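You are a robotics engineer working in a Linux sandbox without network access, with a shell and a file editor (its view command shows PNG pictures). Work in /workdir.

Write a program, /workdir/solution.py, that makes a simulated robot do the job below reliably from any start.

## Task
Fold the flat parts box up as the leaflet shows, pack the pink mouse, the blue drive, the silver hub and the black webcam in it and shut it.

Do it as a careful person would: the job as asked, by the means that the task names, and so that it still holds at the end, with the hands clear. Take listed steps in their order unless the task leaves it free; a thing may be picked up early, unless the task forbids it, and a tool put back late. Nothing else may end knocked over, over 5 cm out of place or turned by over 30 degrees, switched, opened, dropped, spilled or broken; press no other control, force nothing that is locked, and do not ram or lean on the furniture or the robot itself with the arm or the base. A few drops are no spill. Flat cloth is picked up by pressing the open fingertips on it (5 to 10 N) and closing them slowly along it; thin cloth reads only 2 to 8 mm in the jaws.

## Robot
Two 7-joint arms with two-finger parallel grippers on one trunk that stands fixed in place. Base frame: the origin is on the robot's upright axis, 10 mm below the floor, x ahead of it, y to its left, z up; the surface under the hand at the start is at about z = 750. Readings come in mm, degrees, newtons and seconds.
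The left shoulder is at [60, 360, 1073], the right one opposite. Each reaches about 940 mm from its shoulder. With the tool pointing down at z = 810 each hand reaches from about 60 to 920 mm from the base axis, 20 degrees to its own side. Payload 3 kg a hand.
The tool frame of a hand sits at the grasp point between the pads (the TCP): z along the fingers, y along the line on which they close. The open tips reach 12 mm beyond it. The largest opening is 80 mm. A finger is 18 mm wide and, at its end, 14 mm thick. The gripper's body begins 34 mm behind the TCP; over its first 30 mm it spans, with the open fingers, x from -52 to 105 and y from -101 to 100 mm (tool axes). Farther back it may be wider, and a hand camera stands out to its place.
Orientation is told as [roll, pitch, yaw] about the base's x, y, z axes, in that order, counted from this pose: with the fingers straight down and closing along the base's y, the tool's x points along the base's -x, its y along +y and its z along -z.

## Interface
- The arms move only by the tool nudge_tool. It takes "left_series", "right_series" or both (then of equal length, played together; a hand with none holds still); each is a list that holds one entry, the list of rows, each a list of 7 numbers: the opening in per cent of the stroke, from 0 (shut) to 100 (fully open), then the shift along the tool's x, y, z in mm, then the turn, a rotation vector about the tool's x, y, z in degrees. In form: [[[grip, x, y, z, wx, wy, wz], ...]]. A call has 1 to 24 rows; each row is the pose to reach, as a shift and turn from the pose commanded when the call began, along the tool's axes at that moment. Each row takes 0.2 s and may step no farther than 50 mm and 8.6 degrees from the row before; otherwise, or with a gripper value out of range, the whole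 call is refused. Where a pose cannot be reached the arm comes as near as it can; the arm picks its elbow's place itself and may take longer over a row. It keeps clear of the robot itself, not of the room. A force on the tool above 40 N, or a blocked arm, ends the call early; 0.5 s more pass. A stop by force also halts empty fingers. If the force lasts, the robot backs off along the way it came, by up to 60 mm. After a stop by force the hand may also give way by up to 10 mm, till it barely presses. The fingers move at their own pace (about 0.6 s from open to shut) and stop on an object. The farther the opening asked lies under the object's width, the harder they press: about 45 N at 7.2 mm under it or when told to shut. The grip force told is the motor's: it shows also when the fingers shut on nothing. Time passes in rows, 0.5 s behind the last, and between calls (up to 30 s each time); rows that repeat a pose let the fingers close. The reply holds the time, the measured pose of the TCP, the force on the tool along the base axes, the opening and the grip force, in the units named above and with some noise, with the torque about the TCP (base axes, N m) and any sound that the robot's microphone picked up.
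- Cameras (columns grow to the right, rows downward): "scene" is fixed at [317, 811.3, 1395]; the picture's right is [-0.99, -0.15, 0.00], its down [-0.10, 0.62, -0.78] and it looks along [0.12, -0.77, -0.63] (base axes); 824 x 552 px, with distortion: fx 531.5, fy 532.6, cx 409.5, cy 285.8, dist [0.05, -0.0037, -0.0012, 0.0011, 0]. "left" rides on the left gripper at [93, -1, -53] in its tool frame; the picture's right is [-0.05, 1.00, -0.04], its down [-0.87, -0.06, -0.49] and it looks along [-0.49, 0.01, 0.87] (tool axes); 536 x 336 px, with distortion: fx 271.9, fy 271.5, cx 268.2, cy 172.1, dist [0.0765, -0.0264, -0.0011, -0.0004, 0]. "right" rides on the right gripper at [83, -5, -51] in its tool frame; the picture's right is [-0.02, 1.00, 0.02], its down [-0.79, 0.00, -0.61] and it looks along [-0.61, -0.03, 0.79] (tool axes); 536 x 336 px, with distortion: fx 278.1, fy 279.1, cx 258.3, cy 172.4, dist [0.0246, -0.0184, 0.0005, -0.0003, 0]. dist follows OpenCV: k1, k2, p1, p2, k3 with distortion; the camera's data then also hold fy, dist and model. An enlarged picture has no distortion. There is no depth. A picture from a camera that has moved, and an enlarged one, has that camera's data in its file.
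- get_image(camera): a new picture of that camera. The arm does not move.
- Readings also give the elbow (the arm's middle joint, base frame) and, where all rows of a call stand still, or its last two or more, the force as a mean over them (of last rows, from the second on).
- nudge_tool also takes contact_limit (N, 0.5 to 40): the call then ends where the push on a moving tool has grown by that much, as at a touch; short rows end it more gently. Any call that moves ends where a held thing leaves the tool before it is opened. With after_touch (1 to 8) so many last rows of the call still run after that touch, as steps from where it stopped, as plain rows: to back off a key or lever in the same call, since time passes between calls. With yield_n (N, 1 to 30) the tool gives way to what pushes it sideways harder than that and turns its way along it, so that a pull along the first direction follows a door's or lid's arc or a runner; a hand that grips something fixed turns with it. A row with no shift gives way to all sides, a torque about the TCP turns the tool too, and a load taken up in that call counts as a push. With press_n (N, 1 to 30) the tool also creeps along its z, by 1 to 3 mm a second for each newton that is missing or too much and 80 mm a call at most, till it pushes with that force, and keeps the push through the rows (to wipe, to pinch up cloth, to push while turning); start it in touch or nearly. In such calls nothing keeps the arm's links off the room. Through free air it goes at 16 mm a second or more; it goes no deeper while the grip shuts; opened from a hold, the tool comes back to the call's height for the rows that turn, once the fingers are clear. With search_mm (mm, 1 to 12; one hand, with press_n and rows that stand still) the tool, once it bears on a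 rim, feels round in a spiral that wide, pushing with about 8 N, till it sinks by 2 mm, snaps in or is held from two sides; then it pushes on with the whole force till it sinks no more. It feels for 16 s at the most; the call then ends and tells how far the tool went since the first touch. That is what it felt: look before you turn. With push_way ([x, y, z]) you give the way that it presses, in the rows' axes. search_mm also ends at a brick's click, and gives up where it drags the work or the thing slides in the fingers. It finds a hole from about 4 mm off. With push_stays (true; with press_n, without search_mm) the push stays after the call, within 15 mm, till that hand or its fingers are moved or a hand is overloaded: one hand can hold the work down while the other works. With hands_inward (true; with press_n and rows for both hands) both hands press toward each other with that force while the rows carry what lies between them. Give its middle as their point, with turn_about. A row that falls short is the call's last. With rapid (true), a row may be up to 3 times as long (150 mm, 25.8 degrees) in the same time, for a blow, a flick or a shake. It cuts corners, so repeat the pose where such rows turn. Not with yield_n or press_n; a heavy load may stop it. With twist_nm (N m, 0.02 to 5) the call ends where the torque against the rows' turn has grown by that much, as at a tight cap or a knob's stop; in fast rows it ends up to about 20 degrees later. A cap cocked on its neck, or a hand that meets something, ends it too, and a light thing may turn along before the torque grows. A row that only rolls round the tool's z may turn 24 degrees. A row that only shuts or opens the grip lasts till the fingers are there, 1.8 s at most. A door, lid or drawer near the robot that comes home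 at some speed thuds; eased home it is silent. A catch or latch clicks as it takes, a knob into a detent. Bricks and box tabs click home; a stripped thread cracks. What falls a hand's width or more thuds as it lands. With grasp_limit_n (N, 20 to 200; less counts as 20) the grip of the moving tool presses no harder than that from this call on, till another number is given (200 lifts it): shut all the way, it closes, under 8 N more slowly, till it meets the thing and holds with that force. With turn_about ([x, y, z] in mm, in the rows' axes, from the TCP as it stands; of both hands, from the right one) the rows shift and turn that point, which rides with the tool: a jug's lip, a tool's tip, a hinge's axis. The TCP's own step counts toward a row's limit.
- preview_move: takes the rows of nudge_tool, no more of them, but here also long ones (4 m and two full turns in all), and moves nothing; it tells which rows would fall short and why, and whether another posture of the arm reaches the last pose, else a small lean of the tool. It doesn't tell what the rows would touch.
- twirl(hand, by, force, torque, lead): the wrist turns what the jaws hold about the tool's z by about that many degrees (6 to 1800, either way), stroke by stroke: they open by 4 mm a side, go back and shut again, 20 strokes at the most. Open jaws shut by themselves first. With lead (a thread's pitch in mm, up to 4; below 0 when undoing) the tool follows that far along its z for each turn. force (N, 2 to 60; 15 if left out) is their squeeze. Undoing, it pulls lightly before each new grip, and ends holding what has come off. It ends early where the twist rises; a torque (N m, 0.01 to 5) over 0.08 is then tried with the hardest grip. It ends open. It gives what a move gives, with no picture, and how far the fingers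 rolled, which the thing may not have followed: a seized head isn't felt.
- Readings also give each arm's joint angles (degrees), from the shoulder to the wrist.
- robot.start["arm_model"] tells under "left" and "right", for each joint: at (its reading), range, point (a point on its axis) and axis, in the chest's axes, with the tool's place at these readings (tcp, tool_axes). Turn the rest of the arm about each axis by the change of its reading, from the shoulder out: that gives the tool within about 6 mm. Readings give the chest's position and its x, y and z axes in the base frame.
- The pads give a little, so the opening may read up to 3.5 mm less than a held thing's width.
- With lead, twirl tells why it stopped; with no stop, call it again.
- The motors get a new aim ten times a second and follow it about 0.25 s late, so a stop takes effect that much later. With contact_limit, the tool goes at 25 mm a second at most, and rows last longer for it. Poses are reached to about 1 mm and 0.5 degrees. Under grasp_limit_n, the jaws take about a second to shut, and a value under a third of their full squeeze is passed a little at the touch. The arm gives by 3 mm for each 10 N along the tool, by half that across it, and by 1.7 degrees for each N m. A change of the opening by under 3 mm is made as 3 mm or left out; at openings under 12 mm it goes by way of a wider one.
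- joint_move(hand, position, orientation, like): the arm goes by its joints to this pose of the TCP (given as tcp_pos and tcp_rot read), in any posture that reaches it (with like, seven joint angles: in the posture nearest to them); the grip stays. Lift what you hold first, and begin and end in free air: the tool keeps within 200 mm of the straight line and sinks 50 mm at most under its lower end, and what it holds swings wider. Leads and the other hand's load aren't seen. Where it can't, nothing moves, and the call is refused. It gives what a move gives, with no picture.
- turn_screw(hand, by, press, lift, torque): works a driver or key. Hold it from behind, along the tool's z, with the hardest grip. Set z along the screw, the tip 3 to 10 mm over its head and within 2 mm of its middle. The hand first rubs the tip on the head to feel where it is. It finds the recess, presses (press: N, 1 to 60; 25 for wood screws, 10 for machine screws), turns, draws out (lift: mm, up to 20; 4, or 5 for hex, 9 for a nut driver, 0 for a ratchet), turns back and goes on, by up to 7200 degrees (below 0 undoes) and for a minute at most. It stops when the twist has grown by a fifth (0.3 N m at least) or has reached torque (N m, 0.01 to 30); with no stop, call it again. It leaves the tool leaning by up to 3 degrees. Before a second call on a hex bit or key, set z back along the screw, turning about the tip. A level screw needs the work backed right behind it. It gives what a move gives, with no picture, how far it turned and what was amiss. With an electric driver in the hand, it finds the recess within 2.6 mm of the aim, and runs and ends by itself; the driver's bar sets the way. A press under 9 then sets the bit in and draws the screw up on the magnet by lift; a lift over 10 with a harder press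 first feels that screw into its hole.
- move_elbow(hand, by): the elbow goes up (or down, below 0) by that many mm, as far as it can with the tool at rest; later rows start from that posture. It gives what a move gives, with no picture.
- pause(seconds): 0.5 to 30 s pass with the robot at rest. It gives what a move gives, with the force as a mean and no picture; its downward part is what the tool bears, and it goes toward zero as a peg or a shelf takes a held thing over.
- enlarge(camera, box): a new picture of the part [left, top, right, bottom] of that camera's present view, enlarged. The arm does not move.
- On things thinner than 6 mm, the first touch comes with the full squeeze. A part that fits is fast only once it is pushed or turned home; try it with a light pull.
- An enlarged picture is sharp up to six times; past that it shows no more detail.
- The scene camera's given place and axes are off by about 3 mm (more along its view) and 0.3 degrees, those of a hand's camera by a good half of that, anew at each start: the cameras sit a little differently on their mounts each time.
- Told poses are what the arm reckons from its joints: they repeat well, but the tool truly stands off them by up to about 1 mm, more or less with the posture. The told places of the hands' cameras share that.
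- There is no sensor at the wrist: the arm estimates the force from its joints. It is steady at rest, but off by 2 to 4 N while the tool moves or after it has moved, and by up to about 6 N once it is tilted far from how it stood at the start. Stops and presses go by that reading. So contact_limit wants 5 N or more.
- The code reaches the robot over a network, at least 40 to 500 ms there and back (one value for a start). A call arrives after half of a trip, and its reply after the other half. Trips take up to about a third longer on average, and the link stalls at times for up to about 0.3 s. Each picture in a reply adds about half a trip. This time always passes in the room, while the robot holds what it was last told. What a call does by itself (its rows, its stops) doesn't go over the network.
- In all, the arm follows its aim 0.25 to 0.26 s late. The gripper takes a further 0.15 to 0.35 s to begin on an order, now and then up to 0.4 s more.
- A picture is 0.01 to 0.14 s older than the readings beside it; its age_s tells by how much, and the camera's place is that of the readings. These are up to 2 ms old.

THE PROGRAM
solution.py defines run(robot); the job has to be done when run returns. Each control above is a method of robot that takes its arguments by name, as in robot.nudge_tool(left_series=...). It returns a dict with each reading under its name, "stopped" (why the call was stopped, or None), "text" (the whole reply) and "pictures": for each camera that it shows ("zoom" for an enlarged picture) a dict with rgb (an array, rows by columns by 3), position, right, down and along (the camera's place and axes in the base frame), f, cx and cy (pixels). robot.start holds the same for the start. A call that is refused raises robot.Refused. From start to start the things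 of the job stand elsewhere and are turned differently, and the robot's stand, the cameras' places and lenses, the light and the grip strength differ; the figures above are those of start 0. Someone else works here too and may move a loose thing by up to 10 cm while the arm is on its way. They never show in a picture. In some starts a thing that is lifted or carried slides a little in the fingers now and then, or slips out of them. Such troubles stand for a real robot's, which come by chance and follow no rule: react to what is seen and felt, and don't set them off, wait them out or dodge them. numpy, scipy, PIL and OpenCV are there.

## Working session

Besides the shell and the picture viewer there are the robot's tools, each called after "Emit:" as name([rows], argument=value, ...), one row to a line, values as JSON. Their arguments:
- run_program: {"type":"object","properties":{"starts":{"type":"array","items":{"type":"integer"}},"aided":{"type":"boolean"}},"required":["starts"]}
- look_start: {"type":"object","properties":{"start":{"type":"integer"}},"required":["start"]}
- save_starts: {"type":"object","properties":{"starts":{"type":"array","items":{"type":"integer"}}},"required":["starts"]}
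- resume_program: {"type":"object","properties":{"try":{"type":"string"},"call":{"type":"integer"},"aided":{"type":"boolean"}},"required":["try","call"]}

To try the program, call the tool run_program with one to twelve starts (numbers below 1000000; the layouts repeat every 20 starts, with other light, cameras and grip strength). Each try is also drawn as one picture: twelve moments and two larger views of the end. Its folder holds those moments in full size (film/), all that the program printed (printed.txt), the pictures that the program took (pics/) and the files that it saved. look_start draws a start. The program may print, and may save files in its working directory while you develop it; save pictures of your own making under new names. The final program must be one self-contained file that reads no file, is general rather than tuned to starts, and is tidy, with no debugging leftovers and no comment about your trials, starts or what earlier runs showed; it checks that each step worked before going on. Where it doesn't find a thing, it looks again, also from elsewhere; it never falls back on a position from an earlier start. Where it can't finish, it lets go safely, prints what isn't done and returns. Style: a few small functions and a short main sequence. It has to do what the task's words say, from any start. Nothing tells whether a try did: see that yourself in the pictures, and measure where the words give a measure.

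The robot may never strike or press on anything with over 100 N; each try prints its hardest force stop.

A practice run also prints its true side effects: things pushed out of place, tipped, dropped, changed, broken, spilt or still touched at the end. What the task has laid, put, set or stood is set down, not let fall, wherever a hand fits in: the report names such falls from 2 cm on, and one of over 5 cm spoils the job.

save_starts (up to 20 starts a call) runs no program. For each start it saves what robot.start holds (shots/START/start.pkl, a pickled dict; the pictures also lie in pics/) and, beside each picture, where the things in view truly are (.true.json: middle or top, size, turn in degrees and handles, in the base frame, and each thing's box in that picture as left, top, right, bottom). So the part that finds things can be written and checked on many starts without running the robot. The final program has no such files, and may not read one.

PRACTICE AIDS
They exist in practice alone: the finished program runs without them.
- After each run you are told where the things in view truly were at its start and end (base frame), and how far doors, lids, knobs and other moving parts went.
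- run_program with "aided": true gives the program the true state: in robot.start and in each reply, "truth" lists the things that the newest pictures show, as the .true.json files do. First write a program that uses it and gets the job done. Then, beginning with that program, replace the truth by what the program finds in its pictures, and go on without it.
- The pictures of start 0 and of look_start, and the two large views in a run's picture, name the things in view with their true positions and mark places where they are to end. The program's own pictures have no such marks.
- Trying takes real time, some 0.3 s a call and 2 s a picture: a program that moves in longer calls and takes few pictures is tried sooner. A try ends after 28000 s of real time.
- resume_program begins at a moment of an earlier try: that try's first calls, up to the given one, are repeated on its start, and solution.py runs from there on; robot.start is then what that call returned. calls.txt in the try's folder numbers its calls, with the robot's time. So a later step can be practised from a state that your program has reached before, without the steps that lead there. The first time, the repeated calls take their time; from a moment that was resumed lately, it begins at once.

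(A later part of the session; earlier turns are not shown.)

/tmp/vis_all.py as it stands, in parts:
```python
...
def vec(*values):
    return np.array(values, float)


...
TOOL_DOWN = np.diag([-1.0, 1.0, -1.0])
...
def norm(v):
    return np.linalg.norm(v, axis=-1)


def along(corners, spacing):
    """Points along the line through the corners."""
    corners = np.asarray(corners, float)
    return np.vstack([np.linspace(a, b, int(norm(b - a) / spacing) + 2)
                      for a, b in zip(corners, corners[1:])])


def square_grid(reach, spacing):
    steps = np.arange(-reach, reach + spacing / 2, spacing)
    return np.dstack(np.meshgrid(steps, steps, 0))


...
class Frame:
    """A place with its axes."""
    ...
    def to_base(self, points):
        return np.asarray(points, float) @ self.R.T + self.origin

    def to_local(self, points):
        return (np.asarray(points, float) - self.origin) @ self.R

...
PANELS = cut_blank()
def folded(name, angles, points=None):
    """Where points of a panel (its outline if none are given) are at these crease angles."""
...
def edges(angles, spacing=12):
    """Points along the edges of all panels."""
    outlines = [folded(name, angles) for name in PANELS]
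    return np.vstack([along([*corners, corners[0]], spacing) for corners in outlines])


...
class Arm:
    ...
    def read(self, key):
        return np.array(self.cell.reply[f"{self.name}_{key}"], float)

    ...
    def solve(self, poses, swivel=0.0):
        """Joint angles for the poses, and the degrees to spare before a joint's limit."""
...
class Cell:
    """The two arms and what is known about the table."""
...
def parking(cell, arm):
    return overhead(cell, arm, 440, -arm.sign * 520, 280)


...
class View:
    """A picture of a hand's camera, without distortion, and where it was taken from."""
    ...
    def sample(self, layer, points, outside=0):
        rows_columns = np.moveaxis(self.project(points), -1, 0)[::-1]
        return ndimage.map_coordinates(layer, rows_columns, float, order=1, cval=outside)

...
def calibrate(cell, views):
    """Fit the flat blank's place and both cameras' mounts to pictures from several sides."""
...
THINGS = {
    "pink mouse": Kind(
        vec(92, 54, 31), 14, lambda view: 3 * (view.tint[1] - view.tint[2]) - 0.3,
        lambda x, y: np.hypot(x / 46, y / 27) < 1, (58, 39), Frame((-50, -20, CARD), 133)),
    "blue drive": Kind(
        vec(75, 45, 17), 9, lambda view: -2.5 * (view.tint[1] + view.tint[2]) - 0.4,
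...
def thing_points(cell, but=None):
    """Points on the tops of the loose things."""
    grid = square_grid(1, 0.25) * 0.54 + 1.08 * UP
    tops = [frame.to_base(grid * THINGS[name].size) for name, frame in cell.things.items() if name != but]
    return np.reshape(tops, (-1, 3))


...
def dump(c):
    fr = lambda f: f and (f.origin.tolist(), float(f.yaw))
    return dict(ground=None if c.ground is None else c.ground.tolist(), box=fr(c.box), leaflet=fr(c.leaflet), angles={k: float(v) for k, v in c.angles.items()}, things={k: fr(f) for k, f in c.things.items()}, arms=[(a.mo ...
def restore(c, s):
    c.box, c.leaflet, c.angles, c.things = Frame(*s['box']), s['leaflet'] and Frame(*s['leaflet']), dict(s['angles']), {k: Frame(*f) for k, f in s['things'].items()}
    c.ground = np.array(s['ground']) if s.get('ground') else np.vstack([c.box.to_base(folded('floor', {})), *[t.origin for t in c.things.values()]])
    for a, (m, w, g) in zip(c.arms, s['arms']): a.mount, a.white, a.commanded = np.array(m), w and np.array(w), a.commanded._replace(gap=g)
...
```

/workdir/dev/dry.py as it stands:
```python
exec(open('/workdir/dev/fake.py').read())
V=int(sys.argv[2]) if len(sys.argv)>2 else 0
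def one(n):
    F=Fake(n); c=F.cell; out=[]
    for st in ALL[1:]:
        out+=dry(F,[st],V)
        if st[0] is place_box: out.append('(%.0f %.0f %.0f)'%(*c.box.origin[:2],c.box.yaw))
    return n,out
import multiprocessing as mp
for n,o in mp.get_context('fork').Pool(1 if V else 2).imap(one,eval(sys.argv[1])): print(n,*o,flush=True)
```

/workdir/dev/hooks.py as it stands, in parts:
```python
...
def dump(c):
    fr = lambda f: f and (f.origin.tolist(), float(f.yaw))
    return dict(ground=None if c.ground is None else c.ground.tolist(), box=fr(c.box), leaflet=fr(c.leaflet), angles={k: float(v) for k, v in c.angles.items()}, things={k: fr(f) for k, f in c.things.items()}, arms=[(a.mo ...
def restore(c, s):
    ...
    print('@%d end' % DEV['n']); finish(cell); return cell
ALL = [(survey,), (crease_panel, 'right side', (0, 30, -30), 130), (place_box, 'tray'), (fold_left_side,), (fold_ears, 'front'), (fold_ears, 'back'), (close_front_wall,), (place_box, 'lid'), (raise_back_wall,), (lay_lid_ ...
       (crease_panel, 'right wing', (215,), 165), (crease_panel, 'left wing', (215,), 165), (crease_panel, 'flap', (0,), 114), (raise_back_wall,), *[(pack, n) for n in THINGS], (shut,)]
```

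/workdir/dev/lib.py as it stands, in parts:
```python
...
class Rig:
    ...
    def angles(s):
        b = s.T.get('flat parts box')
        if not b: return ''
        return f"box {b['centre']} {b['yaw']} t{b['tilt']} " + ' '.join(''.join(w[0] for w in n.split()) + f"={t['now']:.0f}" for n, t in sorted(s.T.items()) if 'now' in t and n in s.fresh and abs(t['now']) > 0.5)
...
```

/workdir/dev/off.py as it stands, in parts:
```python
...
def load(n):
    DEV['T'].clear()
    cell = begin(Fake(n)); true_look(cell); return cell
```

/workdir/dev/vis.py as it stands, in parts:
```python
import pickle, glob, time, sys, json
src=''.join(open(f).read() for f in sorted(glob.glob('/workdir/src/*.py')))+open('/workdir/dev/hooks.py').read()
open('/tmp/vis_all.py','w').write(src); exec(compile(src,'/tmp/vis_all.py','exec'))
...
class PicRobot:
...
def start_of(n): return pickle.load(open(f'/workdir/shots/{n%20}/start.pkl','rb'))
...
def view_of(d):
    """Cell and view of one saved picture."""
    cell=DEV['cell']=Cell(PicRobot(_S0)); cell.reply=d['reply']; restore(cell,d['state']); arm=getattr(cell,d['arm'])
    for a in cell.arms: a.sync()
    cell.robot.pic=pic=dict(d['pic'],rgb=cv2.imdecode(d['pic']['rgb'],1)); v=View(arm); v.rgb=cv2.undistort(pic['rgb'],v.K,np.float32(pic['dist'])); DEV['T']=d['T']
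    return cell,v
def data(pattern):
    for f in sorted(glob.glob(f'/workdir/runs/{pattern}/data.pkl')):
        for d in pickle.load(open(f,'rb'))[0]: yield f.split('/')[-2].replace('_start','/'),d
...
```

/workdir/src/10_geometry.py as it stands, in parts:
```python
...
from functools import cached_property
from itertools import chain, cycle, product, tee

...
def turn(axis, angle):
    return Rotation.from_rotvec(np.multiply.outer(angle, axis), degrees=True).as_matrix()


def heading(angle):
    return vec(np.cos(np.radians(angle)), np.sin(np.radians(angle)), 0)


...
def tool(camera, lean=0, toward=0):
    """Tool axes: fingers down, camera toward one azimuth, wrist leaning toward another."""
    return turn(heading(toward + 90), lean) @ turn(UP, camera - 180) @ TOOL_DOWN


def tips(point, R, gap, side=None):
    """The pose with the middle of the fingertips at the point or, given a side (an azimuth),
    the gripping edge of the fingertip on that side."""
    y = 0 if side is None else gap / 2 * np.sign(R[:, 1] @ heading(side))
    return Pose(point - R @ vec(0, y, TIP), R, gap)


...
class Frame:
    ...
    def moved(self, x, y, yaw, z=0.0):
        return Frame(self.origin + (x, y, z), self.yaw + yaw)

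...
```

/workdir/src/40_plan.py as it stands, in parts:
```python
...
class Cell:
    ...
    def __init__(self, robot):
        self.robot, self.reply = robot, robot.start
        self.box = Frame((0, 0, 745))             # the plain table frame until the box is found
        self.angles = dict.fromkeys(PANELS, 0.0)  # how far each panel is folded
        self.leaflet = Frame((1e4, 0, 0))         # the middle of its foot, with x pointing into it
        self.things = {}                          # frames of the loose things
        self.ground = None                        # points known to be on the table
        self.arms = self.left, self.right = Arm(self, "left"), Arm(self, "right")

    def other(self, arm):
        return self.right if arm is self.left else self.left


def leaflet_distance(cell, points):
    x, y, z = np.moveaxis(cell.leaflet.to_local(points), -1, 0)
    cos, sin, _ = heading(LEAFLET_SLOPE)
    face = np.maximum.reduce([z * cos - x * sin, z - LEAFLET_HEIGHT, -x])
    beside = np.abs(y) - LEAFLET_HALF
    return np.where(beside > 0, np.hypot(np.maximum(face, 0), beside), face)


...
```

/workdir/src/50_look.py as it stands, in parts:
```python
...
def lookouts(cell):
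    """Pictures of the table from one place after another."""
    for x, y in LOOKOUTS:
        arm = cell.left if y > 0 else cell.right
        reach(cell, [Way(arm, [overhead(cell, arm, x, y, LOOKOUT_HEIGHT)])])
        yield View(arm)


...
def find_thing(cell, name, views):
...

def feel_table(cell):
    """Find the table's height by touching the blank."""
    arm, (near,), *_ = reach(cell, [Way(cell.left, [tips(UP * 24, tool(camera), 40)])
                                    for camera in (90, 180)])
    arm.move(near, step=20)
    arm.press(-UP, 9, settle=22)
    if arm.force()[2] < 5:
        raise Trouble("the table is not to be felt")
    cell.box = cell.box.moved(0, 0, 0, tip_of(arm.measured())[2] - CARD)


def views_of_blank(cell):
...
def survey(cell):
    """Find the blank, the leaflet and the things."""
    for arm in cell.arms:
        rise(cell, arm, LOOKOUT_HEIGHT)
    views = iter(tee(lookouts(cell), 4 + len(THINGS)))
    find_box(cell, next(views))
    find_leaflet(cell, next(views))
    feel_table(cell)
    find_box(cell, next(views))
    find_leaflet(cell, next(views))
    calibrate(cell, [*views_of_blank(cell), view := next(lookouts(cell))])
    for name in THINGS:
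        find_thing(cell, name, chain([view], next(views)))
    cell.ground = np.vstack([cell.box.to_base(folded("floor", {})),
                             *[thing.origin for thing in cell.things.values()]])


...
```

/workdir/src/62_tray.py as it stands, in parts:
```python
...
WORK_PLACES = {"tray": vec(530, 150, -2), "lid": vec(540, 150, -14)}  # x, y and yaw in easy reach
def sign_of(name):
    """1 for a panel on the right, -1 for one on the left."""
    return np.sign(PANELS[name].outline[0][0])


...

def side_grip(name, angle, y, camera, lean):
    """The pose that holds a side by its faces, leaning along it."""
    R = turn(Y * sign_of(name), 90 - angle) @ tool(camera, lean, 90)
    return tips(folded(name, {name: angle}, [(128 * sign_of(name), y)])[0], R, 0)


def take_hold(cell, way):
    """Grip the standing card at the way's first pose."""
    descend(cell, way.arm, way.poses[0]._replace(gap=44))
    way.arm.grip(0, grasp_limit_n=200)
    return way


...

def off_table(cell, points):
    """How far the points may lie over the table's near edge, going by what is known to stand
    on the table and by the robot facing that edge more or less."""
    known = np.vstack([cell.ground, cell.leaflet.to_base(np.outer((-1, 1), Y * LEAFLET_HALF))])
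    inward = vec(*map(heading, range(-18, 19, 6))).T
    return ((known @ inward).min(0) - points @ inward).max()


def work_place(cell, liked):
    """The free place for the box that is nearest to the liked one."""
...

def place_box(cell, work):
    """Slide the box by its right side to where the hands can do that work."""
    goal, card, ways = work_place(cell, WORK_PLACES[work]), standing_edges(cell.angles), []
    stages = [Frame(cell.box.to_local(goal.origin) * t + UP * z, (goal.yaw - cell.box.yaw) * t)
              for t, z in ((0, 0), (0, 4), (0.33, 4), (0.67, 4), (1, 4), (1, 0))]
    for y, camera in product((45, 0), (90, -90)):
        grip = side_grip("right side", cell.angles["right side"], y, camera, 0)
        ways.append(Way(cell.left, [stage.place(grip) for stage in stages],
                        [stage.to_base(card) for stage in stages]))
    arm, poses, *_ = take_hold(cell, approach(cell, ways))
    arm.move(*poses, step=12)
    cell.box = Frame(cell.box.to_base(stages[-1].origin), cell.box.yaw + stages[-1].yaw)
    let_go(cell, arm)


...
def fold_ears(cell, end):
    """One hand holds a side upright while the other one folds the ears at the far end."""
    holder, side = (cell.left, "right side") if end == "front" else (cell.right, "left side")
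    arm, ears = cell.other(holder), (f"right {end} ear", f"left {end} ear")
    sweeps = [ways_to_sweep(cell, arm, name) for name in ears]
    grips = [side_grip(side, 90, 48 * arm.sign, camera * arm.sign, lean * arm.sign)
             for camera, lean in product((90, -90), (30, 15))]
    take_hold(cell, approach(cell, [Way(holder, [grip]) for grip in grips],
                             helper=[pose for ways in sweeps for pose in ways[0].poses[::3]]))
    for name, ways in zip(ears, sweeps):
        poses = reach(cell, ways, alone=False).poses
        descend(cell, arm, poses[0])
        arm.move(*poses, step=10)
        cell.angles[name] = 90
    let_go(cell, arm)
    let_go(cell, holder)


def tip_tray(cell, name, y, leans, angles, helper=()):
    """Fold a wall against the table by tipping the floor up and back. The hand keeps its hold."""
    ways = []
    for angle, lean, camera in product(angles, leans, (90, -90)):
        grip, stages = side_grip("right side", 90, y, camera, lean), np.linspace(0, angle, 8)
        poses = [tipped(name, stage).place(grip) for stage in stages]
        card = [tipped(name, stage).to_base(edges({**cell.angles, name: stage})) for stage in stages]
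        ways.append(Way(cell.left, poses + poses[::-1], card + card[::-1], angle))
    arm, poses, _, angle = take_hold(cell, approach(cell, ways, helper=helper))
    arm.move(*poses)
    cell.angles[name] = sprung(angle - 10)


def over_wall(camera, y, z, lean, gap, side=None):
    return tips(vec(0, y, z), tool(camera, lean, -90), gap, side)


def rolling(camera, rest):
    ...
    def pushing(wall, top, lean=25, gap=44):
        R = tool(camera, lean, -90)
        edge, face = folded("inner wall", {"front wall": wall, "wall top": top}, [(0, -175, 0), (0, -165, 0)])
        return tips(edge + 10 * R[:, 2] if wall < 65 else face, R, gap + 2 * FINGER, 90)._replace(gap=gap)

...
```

```bash
cd /workdir && sed -i "s/\[:verbose\],sep='\\\\n')/[:verbose],sep='\\\\n',flush=True)/" dev/fake.py && export OMP_NUM_THREADS=1; python3 dev/dry.py "[1,18]" 2 | cut -c1-150; tail -42 runs/094_start4/log.txt | cut -d' ' -f2,4- | paste - - 
```

```text
pb:t/place_b!room
  why l j4@7:4 rm@7:-36 ot@7:-36 cd@5:27 | j4@7:3 rm@7:-36 ot@7:-36 cd@5:27 | j4@7:3 rm@7:-36 ot@7:-36 cd@5:27 dq30 th99
  why l j7@0:-1 rm@7:-36 ot@7:-36 cd@5:27 | j4@7:3 rm@7:-36 ot@7:-36 cd@5:27 | j7@0:-9 rm@7:-36 ot@7:-36 cd@5:27 dq30 th99
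fls/lift_le!room
  why l j4@2:38 rm@2:-15 ot@2:-15 cd@2:24 | j4@2:38 rm@2:-15 ot@2:-15 cd@2:24 | j4@2:38 rm@2:-15 ot@2:-15 cd@2:24 dq21 th99
  why l j4@2:31 rm@2:-17 ot@2:-17 cd@2:28 | j4@2:30 rm@2:-17 ot@2:-17 cd@2:28 | j4@2:31 rm@2:-17 ot@2:-17 cd@2:28 dq30 th99
fe:f/fold_ea!room
  why r j4@2:12 rm@2:-29 ot@2:-29 cd@20:26 | j4@2:12 rm@2:-29 ot@2:-29 cd@20:26 | j4@2:12 rm@2:-29 ot@2:-29 cd@20:26 dq10 th73
  why r j4@2:14 rm@2:9 ot@21:-50 cd@2:26 | j4@2:14 rm@2:9 ot@21:-50 cd@2:26 | j4@2:14 rm@2:9 ot@21:-50 cd@2:26 dq9 th69
cfw/roll_fr!room
  why r j7@5:19 rm@3:62 ot@14:-15 cd@14:4 | j7@5:8 rm@3:62 ot@14:-15 cd@14:4 | j7@5:30 rm@3:62 ot@14:-15 cd@14:4 dq13 th4
  why r j2@14:48 rm@3:106 ot@14:-15 cd@14:7 | j2@14:46 rm@3:106 ot@14:-15 cd@14:7 | j2@14:48 rm@3:106 ot@14:-15 cd@14:7 dq13 th4
rbw/tip_tra!room
  why l j4@1:-90 rm@4:43 ot@4:43 cd@5:-2 | j4@1:-90 rm@3:36 ot@3:36 cd@5:-2 | j4@1:-90 rm@3:36 ot@3:36 cd@5:-2 dq57 th38
  why l j4@1:-90 rm@4:43 ot@4:43 cd@6:3 | j4@1:-90 rm@3:36 ot@3:36 cd@6:3 | j4@1:-90 rm@3:36 ot@3:36 cd@6:3 dq57 th2
rbw/tip_tra!room
  why l j4@1:-90 rm@4:43 ot@4:43 cd@5:-2 | j4@1:-90 rm@3:36 ot@3:36 cd@5:-2 | j4@1:-90 rm@3:36 ot@3:36 cd@5:-2 dq57 th38
  why l j4@1:-90 rm@4:43 ot@4:43 cd@6:3 | j4@1:-90 rm@3:36 ot@3:36 cd@6:3 | j4@1:-90 rm@3:36 ot@3:36 cd@6:3 dq57 th2
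1 pb:t/place_b!room (618 72 11) fls/lift_le!room fe:f/fold_ea!room cfw/roll_fr!room (605 -21 -1) rbw/tip_tra!room rbw/tip_tra!room
pb:t/place_b!room
  why l j4@0:44 rm@7:-32 ot@7:-32 cd@5:27 | j4@0:44 rm@7:-32 ot@7:-32 cd@5:27 | j4@0:44 rm@7:-32 ot@7:-32 cd@5:27 dq29 th99
  why l j7@0:24 rm@7:-32 ot@7:-32 cd@5:27 | j7@0:32 rm@7:-32 ot@7:-32 cd@5:27 | j7@0:15 rm@7:-32 ot@7:-32 cd@5:27 dq29 th99
fls/lift_le!room
  why l j4@0:44 rm@2:-16 ot@2:-16 cd@2:24 | j4@0:44 rm@2:-16 ot@2:-16 cd@2:24 | j4@0:44 rm@2:-16 ot@2:-16 cd@2:24 dq28 th99
  why l j4@0:44 rm@2:-15 ot@2:-15 cd@2:28 | j4@0:44 rm@2:-15 ot@2:-15 cd@2:28 | j4@0:44 rm@2:-15 ot@2:-15 cd@2:28 dq29 th99
cfw/roll_fr!room
  why r j4@14:34 rm@14:106 ot@14:-15 cd@14:12 | j4@14:34 rm@14:106 ot@14:-15 cd@14:12 | j4@14:33 rm@14:106 ot@14:-15 cd@14:12 dq19 th16
  why r j4@14:34 rm@14:110 ot@14:-15 cd@14:11 | j4@14:34 rm@14:110 ot@14:-15 cd@14:11 | j4@14:33 rm@14:110 ot@14:-15 cd@14:11 dq19 th16
18 pb:t/place_b!room (489 289 3) fls/lift_le!room cfw/roll_fr!room (502 182 9)
roll_edge 99,30,21 ln26 F-1,-2,24 g61.2:6N box+1,-2,+0.0 rs=65	lift_off 98,30,21 ln26 F-0,-1,18 g60.2:0N rs=31
lift_off 97,31,23 ln26 F2,-2,4 g60.9:0N 	lift_off 104,30,27 ln26 F1,-1,0 g79.6:0N 
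rise 103,30,110 ln26 F-0,-2,0 g79.6:0N 	reach 111,31,130 ln7 F-0,-1,-0 g79.6:0N 
reach 111,30,110 ln0 F0,-0,-1 g79.6:0N 	 way 2 of 6
LOOK {'rs': 31} 	descend 104,30,110 ln3 F1,0,-1 g79.6:0N 
descend 104,30,110 ln3 F1,-0,-0 g79.6:0N 	descend 105,30,37 ln3 F0,0,1 g79.6:0N 
descend 104,30,13 ln3 F-0,1,2 g79.6:0N 	roll_edge 105,29,6 ln3 F-1,0,6 g79.9:0N 
roll_edge 105,30,5 ln3 F-2,1,13 g79.9:1N 	roll_edge 104,30,5 ln3 F3,0,12 g76.5:0N 
roll_edge 104,30,5 ln3 F4,1,12 g74.5:2N 	roll_edge 102,30,5 ln3 F4,-1,13 g70.7:1N box-4,-0,+0.0
roll_edge 101,30,5 ln3 F2,-0,12 g68.7:4N box-6,-1,+0.0	roll_edge 101,30,4 ln3 F1,0,21 g68.7:4N box-6,-1,+0.0
roll_edge 100,30,8 ln8 F1,1,22 g64.9:12N box-6,-1,+0.0 rs=41	roll_edge 98,30,12 ln13 F-2,0,23 g61.9:11N box-6,-1,+0.0 rs=51
roll_edge 95,30,15 ln18 F3,-1,23 g57.5:6N box-6,-1,+0.0 rs=62	roll_edge 92,30,18 ln24 F1,0,23 g51.0:7N box-6,-1,+0.0 rs=75
roll_edge 90,30,19 ln27 F1,0,24 g47.9:7N box-6,-1,+0.0 rs=81	bend_over 88,30,20 ln27 F5,-1,18 g44.9:6N box-6,-1,+0.0 rs=85
bend_over 86,30,21 ln27 F4,-1,17 g41.5:5N box-6,-1,+0.0 rs=89	bend_over 85,30,22 ln27 F3,-1,19 g38.1:5N box-6,-1,+0.0 rs=93
bend_over 83,30,23 ln27 F2,-0,19 g34.3:5N box-6,-1,+0.0 rs=97	bend_over 81,30,23 ln27 F0,-1,17 g31.6:4N box-6,-1,+0.0 rs=102
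bend_over 78,30,23 ln27 F-0,-1,17 g28.6:3N box-6,-1,+0.0 rs=107	bend_over 83,30,19 ln26 F-2,1,7 g45.6:1N box-17,-0,-1.0 rs=77
bend_over 90,30,21 ln25 F-7,0,14 g61.5:0N box-18,-0,-1.0 rs=58	bend_over 93,30,22 ln25 F-3,1,12 g65.3:0N box-16,-0,+0.0
lift_off 93,30,22 ln25 F-5,1,13 g65.3:0N box-16,-0,+0.0	lift_off 93,30,24 ln26 F0,-1,0 g65.6:0N box-16,-0,-1.0
lift_off 98,31,31 ln26 F1,-1,-0 g79.6:0N box-16,-0,-1.0	rise 99,30,109 ln26 F2,-0,1 g79.6:0N box-16,-0,-1.0
reach 115,31,131 ln19 F0,-0,1 g79.6:0N box-16,-0,-1.0	reach 110,29,110 ln0 F-0,0,1 g79.6:0N box-16,-0,-1.0
 way 2 of 6	LOOK {'rs': 58} 
```

```bash
cd /workdir && cat > /tmp/t8.py <<'E'
exec(open('/workdir/dev/vis.py').read())
LAY=pickle.load(open('/workdir/dev/layouts.pkl','rb'))
def old_views(n):
    d,T=pickle.load(open(f'/workdir/runs/092_start{n}/data.pkl','rb')); cell=Cell(PicRobot(start_of(n))); restore(cell,LAY[n]); cell.reply=dict(cell.reply); V=[]
    for a in cell.arms: a.white=None; cell.reply[a.name+'_joint angles']=a.solve([parking(cell,a)])[0][0]
    for tag,a,pic,pose in d:
        cell.reply.update({a+'_tcp_pos':pose[0],a+'_tcp_rot':Rotation.from_matrix(pose[1]@TOOL_DOWN).as_euler('xyz',degrees=True),a+'_finger_gap':pose[2]}); cell.robot.pic=pic
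        v=View(getattr(cell,a)); v.tag=tag; v.rgb=cv2.undistort(pic['rgb'],v.K,np.float32(pic['dist'])); V.append(v)
    return cell,V,T
def find_table_edge(cell, views):
    def score(edge):
        line = edge.to_base(along([(0, -450, 0), (0, 450, 0)], 10))
        total=0
        for view in views:
            inner, outer = (vec(*[view.sample(np.where(view.seen, part, np.nan), line + by * edge.R[:, 0], np.nan) for part in view.tint]).T / (0.25, 0.06, 0.06) for by in (6, -6))
            total += np.sum((norm(inner) < 1.3) & (norm(inner - outer) > 0.6)&(outer[:,1:].sum(1)<4))
        return total
    for v in views: v.nt=[np.where(v.seen,cv2.GaussianBlur(p,(0,0),1.5),np.nan) for p in v.tint]
    best=[]
    xs=np.arange(235,cell.box.origin[0]-80,5)
    for yaw in np.arange(-24,25,1):
        e=Frame((0,cell.box.origin[1],cell.box.origin[2]),yaw); line=e.to_base(along([(0,-450,0),(0,450,0)],10))+np.outer(xs,X)[:,None]; tot=0
        for v in views:
            inner,outer=(np.dstack([v.sample(p,line+by*e.R[:,0],np.nan) for p in v.nt])/(0.25,0.06,0.06) for by in (6,-6))
            tot=tot+np.sum((norm(inner)<1.3)&(norm(inner-outer)>0.5)&(outer[...,1:].sum(-1)<4),1)
        best.append(tot)
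    best=np.array(best); i,j=np.unravel_index(best.argmax(),best.shape); b2=best.copy(); b2[:,max(0,j-5):j+6]=0
    return Frame((xs[j],*cell.box.origin[1:]),i-24),best.max(),b2.max()
if __name__=='__main__':
  ims=[]; E={}
  for n in [*range(10),12,15]:
    if n<10: cell,V,T=old_views(n); V=[v for v in V if v.tag in('survey','blank')]
    else:
        CV=[view_of(d) for _,d in data(f'094_start{n}') if d['tag'][1]=='survey']; cell=CV[-1][0]; V=[v for _,v in CV]
    e,s,s2=find_table_edge(cell,V); print(n,e.origin[:2].round(),'%.0f'%e.yaw,s,s2,end=' | '); E[n]=(e.origin.tolist(),float(e.yaw))
    g=vec(380,100,cell.box.origin[2])+square_grid(560,4)[::-1,80:200]; acc=[]
    for v in V: acc.append(np.dstack([v.sample(np.where(v.seen,np.exp(v.colour[...,k]-v.arm.white[k])*190,np.nan),g,np.nan) for k in (2,1,0)]))
    im=np.nan_to_num(np.nanmedian(acc,0)); im[(np.abs(e.to_local(g)[...,0])<2)&(g[...,1]//20%2==0)]=(0,0,255); ims.append(im)
  cv2.imwrite('pics/m.png',np.hstack(ims).clip(0,255).astype(np.uint8)); pickle.dump(E,open('/tmp/edges.pkl','wb'))
E
python3 /tmp/t8.py 2>&1 | grep -v -i "warn\|nanmed"
```

```text
0 [250. 130.] 0 268 50 | 1 [365.  72.] -11 230 130 | 2 [410. 100.] -14 253 89 | 3 [305.  78.] -12 206 81 | 4 [500. 201.] -11 298 92 | 5 [385. 245.] -8 220 124 | 6 [390. 218.] -8 354 133 | 7 [290. 172.] 4 206 96 | 8 [270.  68.] -7 177 81 | 9 [285. 261.] 3 111 87 | 12 [240. 218.] 10 260 74 | 15 [420. 197.] -3 182 98 | 
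```

View /workdir/pics/m.png

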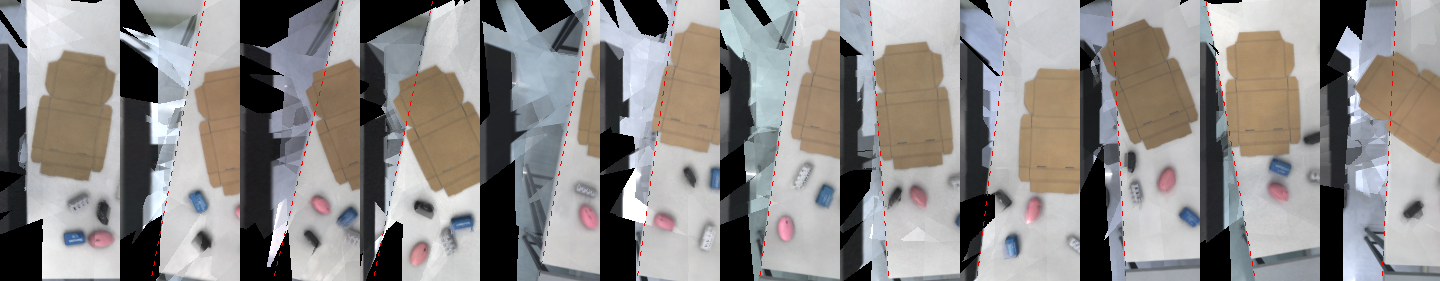

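```bash
cd /workdir && python3 - <<'E'
p='/workdir/src/50_look.py'; s=open(p).read()
s=s.replace('''    cell.ground = np.vstack([cell.box.to_base(folded("floor", {})),
                             *[thing.origin for thing in cell.things.values()]])
''','')
s=s.replace('''def feel_table''','''def find_table_edge(cell, views):
    """The line on the robot's side of the box that has table on one side and not on the other."""
    def tints(view, points):
        return np.dstack([view.sample(np.where(view.seen, part, np.nan), points, np.nan)
                          for part in view.tint]) / (0.25, 0.06, 0.06)

    def scores(yaw):
        lines = middles[:, None] + np.outer(np.arange(-450, 450, 8), heading(yaw + 90))
        for view in views:
            inner, outer = (np.mean([tints(view, lines + side * by * heading(yaw)) for by in (4, 8)], 0)
                            for side in (1, -1))
            telling = (norm(inner) < 1.3) & (outer[..., 1:].sum(2) < 4)
            yield np.where(telling, np.clip(norm(inner - outer) - 0.4, 0, 0.6), 0).sum(1)

    middles = cell.box.origin - np.outer(np.arange(80, cell.box.origin[0] - 230, 4), X)
    yaws = np.arange(-24, 25)
    k, n = np.unravel_index(np.argmax([sum(scores(yaw)) for yaw in yaws]), (len(yaws), len(middles)))
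    cell.table = Frame(middles[n], yaws[k])


def feel_table''')
s=s.replace('''    calibrate(cell, [*views_of_blank(cell), view := next(lookouts(cell))])
    for name in THINGS:
        find_thing(cell, name, chain([view], next(views)))
''','''    around = [*islice(next(views), 2), *views_of_blank(cell)]
    calibrate(cell, around)
    find_table_edge(cell, around)
    for name in THINGS:
        find_thing(cell, name, next(views))
''').replace("4 + len(THINGS)","5 + len(THINGS)")
open(p,'w').write(s)
p='/workdir/src/10_geometry.py'; s=open(p).read(); open(p,'w').write(s.replace("chain, cycle,","cycle, islice,"))
p='/workdir/src/40_plan.py'; s=open(p).read()
s=s.replace("self.ground = None                        # points known to be on the table","self.table = None                         # on its near edge, with x pointing into it")
open(p,'w').write(s)
p='/workdir/dev/hooks.py'; s=open(p).read()
s=s.replace("ground=None if c.ground is None else c.ground.tolist()","table=fr(c.table)")
import re
s=re.sub(r"    c.ground = .*\n","    c.table = s.get('table') and Frame(*s['table'])\n",s).replace("(0, 30, -30), 130","(0, 30, -30), 135")
open(p,'w').write(s)
p='/workdir/src/62_tray.py'; s=open(p).read()
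a=s.index('def off_table'); b=s.index('def place_box')
s=s[:a]+'''def work_place(cell, work):
    """A place for the box that is on the table, clear of the rest, and in reach for that work."""
    box, outline, things = cell.box, edges(cell.angles, 25), thing_points(cell)[:, :2]
    support = vec((-128, -82, 0), (-128, 82, 0), (-80, 280, 0))
    elbow_room = along([(205, -130, 0), (205, 250, 0), (120, 340, 0)], 30)
    liked, needs = WORK[work]
    shoulders = vec(*[getattr(cell, need[0]).shoulder for need in needs])
    *wrists, nearest, farthest = vec(*[need[1:] for need in needs]).T

    def from_things(frame):
        return cdist(frame.to_base(outline)[:, :2], things).min()

    def cost(shift):
        frame = box.moved(*shift)
        away = norm((frame.to_base(np.column_stack([*wrists, nearest * 0])) - shoulders)[:, :2])
        lacking = vec(-cell.table.to_local(frame.to_base(support))[:, 0].min(),
                      -leaflet_distance(cell, frame.to_base(elbow_room)).min(),
                      np.maximum(nearest - away, away - farthest).max(), 28 - from_things(frame),
                      8 - min(from_things(box.moved(*shift * t)) for t in (0.3, 0.65)))
        return (norm((vec(*frame.origin[:2], frame.yaw) - liked) * (1, 0.6, 4))
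                + lacking.clip(0) @ (8, 8, 5, 12, 30))

    best = min(vec(*product(range(-120, 121, 20), range(-120, 161, 20), range(-66, 25, 6))), key=cost)
    return box.moved(*min(best + vec(*product((-7, 0, 7), (-7, 0, 7), (-2, 0, 2))), key=cost))


'''+s[b:]
s=re.sub(r"WORK_PLACES = .*\n",'''# For each work: a good x, y and yaw of the box, and places of a wrist (arm, x, y) with the least
# and the greatest distance that they may have from its shoulder.
WORK = {
    "tray": (vec(530, 150, -2), [("left", -140, 90, 300, 750), ("left", 100, -180, 300, 770),
                                 ("right", 150, -90, 300, 800), ("right", -110, -30, 300, 750)]),
    "lid": (vec(540, 150, -14), [("left", -100, 215, 335, 750), ("left", 100, -170, 300, 760),
                                 ("left", 100, 215, 300, 760), ("right", 0, -70, 300, 750)]),
}
''',s)
s=s.replace("work_place(cell, WORK_PLACES[work])","work_place(cell, work)").replace("((0, 0), (0, 4), (0.33, 4), (0.67, 4), (1, 4), (1, 0))","((0, 0), (0, 2), (0.33, 2), (0.67, 2), (1, 2), (1, 0))")
s=s.replace('''def side_grip(name, angle, y, camera, lean):
    """The pose that holds a side by its faces, leaning along it."""
    R = turn(Y * sign_of(name), 90 - angle) @ tool(camera, lean, 90)
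    return tips(folded(name, {name: angle}, [(128 * sign_of(name), y)])[0], R, 0)
''','''def side_grip(name, y, camera, lean):
    """The pose that holds a side upright by its faces, leaning along it."""
    return tips(vec(PANELS[name].hinge * sign_of(name), y, 26), tool(camera, lean, 90), 0)
''')
s=s.replace('side_grip("right side", cell.angles["right side"], ','side_grip("right side", ').replace('side_grip("right side", 90, ','side_grip("right side", ').replace("side_grip(side, 90, ","side_grip(side, ")
s=s.replace("way.poses[0]._replace(gap=44))","way.poses[0]._replace(gap=32 if cell.angles[\"inner wall\"] else 66))")
s=s.replace("tips(vec(0, y, z), tool(camera, lean, -90), gap, side)","tips(vec(-20, y, z), tool(camera, lean, -90), gap, side)").replace("[(0, -175, 0), (0, -165, 0)]","[(-20, -175, 0), (-20, -165, 0)]")
open(p,'w').write(s)
E
cat > /tmp/t9.py <<'E'
exec(open('/workdir/dev/vis.py').read())
LAY=pickle.load(open('/workdir/dev/layouts.pkl','rb')); E=pickle.load(open('/tmp/edges.pkl','rb'))
for n in range(20):
    if n not in E:
        S=start_of(n); cell=Cell(PicRobot(S)); restore(cell,LAY[n]); V=[]
        for c,arm in (('scene',cell.left),):
            cell.robot.pic=S['pictures'][c]; arm.white=None; v=View(arm); v.tint; V.append(v)
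        find_table_edge(cell,V); E[n]=(cell.table.origin.tolist(),float(cell.table.yaw)); print(n,cell.table.origin,round(cell.table.yaw),end='|')
    LAY[n]['table']=E[n]
pickle.dump(LAY,open('/workdir/dev/layouts.pkl','wb'))
E
export OMP_NUM_THREADS=1; python3 /tmp/t9.py; echo; time python3 dev/dry.py "range(20)"
```

```text
10 [345.  247.8 747.5] 5|11 [376.9 190.  731.5] -3|13 [345.8 209.4 734.5] 11|14 [262.4 160.1 743.5] 2|16 [328.3 221.8 744.5] 15|17 [306.2  16.4 738.5] -5|18 [256.9 289.4 747.5] 13|19 [317.  233.2 744.5] 0|
0 (477 223 -13) fls/flatten-21 (484 210 -17)
1 (531 152 -3) (538 165 -13)
2 (556 107 -5) (549 127 -13)
3 (533 151 -2) (540 151 -14)
4 (648 228 -22) fls/lift_le!room (628 148 -14)
5 (532 205 -3) (539 152 -15)
6 (534 211 -5) (541 151 -13)
7 (482 159 4) (442 252 -14)
8 (510 148 -2) (510 168 -8)
9 (434 341 -19) fls/lift_le!room (434 281 -7)
10 (528 221 1) (535 148 -13)
11 (533 210 -2) (513 137 -8)
12 (371 386 -21) fls/lift_le!room fe:f/fold_ea!room fe:b/fold_ea!room (391 359 -9)
13 (533 202 -2) (513 149 -8)
14 (465 107 4) (478 -6 4) s/rise-14
15 (556 213 -2) (549 153 -4)
16 (513 202 -2) (506 149 -4)
17 (531 149 -3) (538 149 -15)
18 (456 322 -17) fls/lift_le!room (456 255 -5)
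19 (516 246 -3) (509 179 -3)
real	4m10.846s
user	8m3.866s
sys	0m4.053s
```

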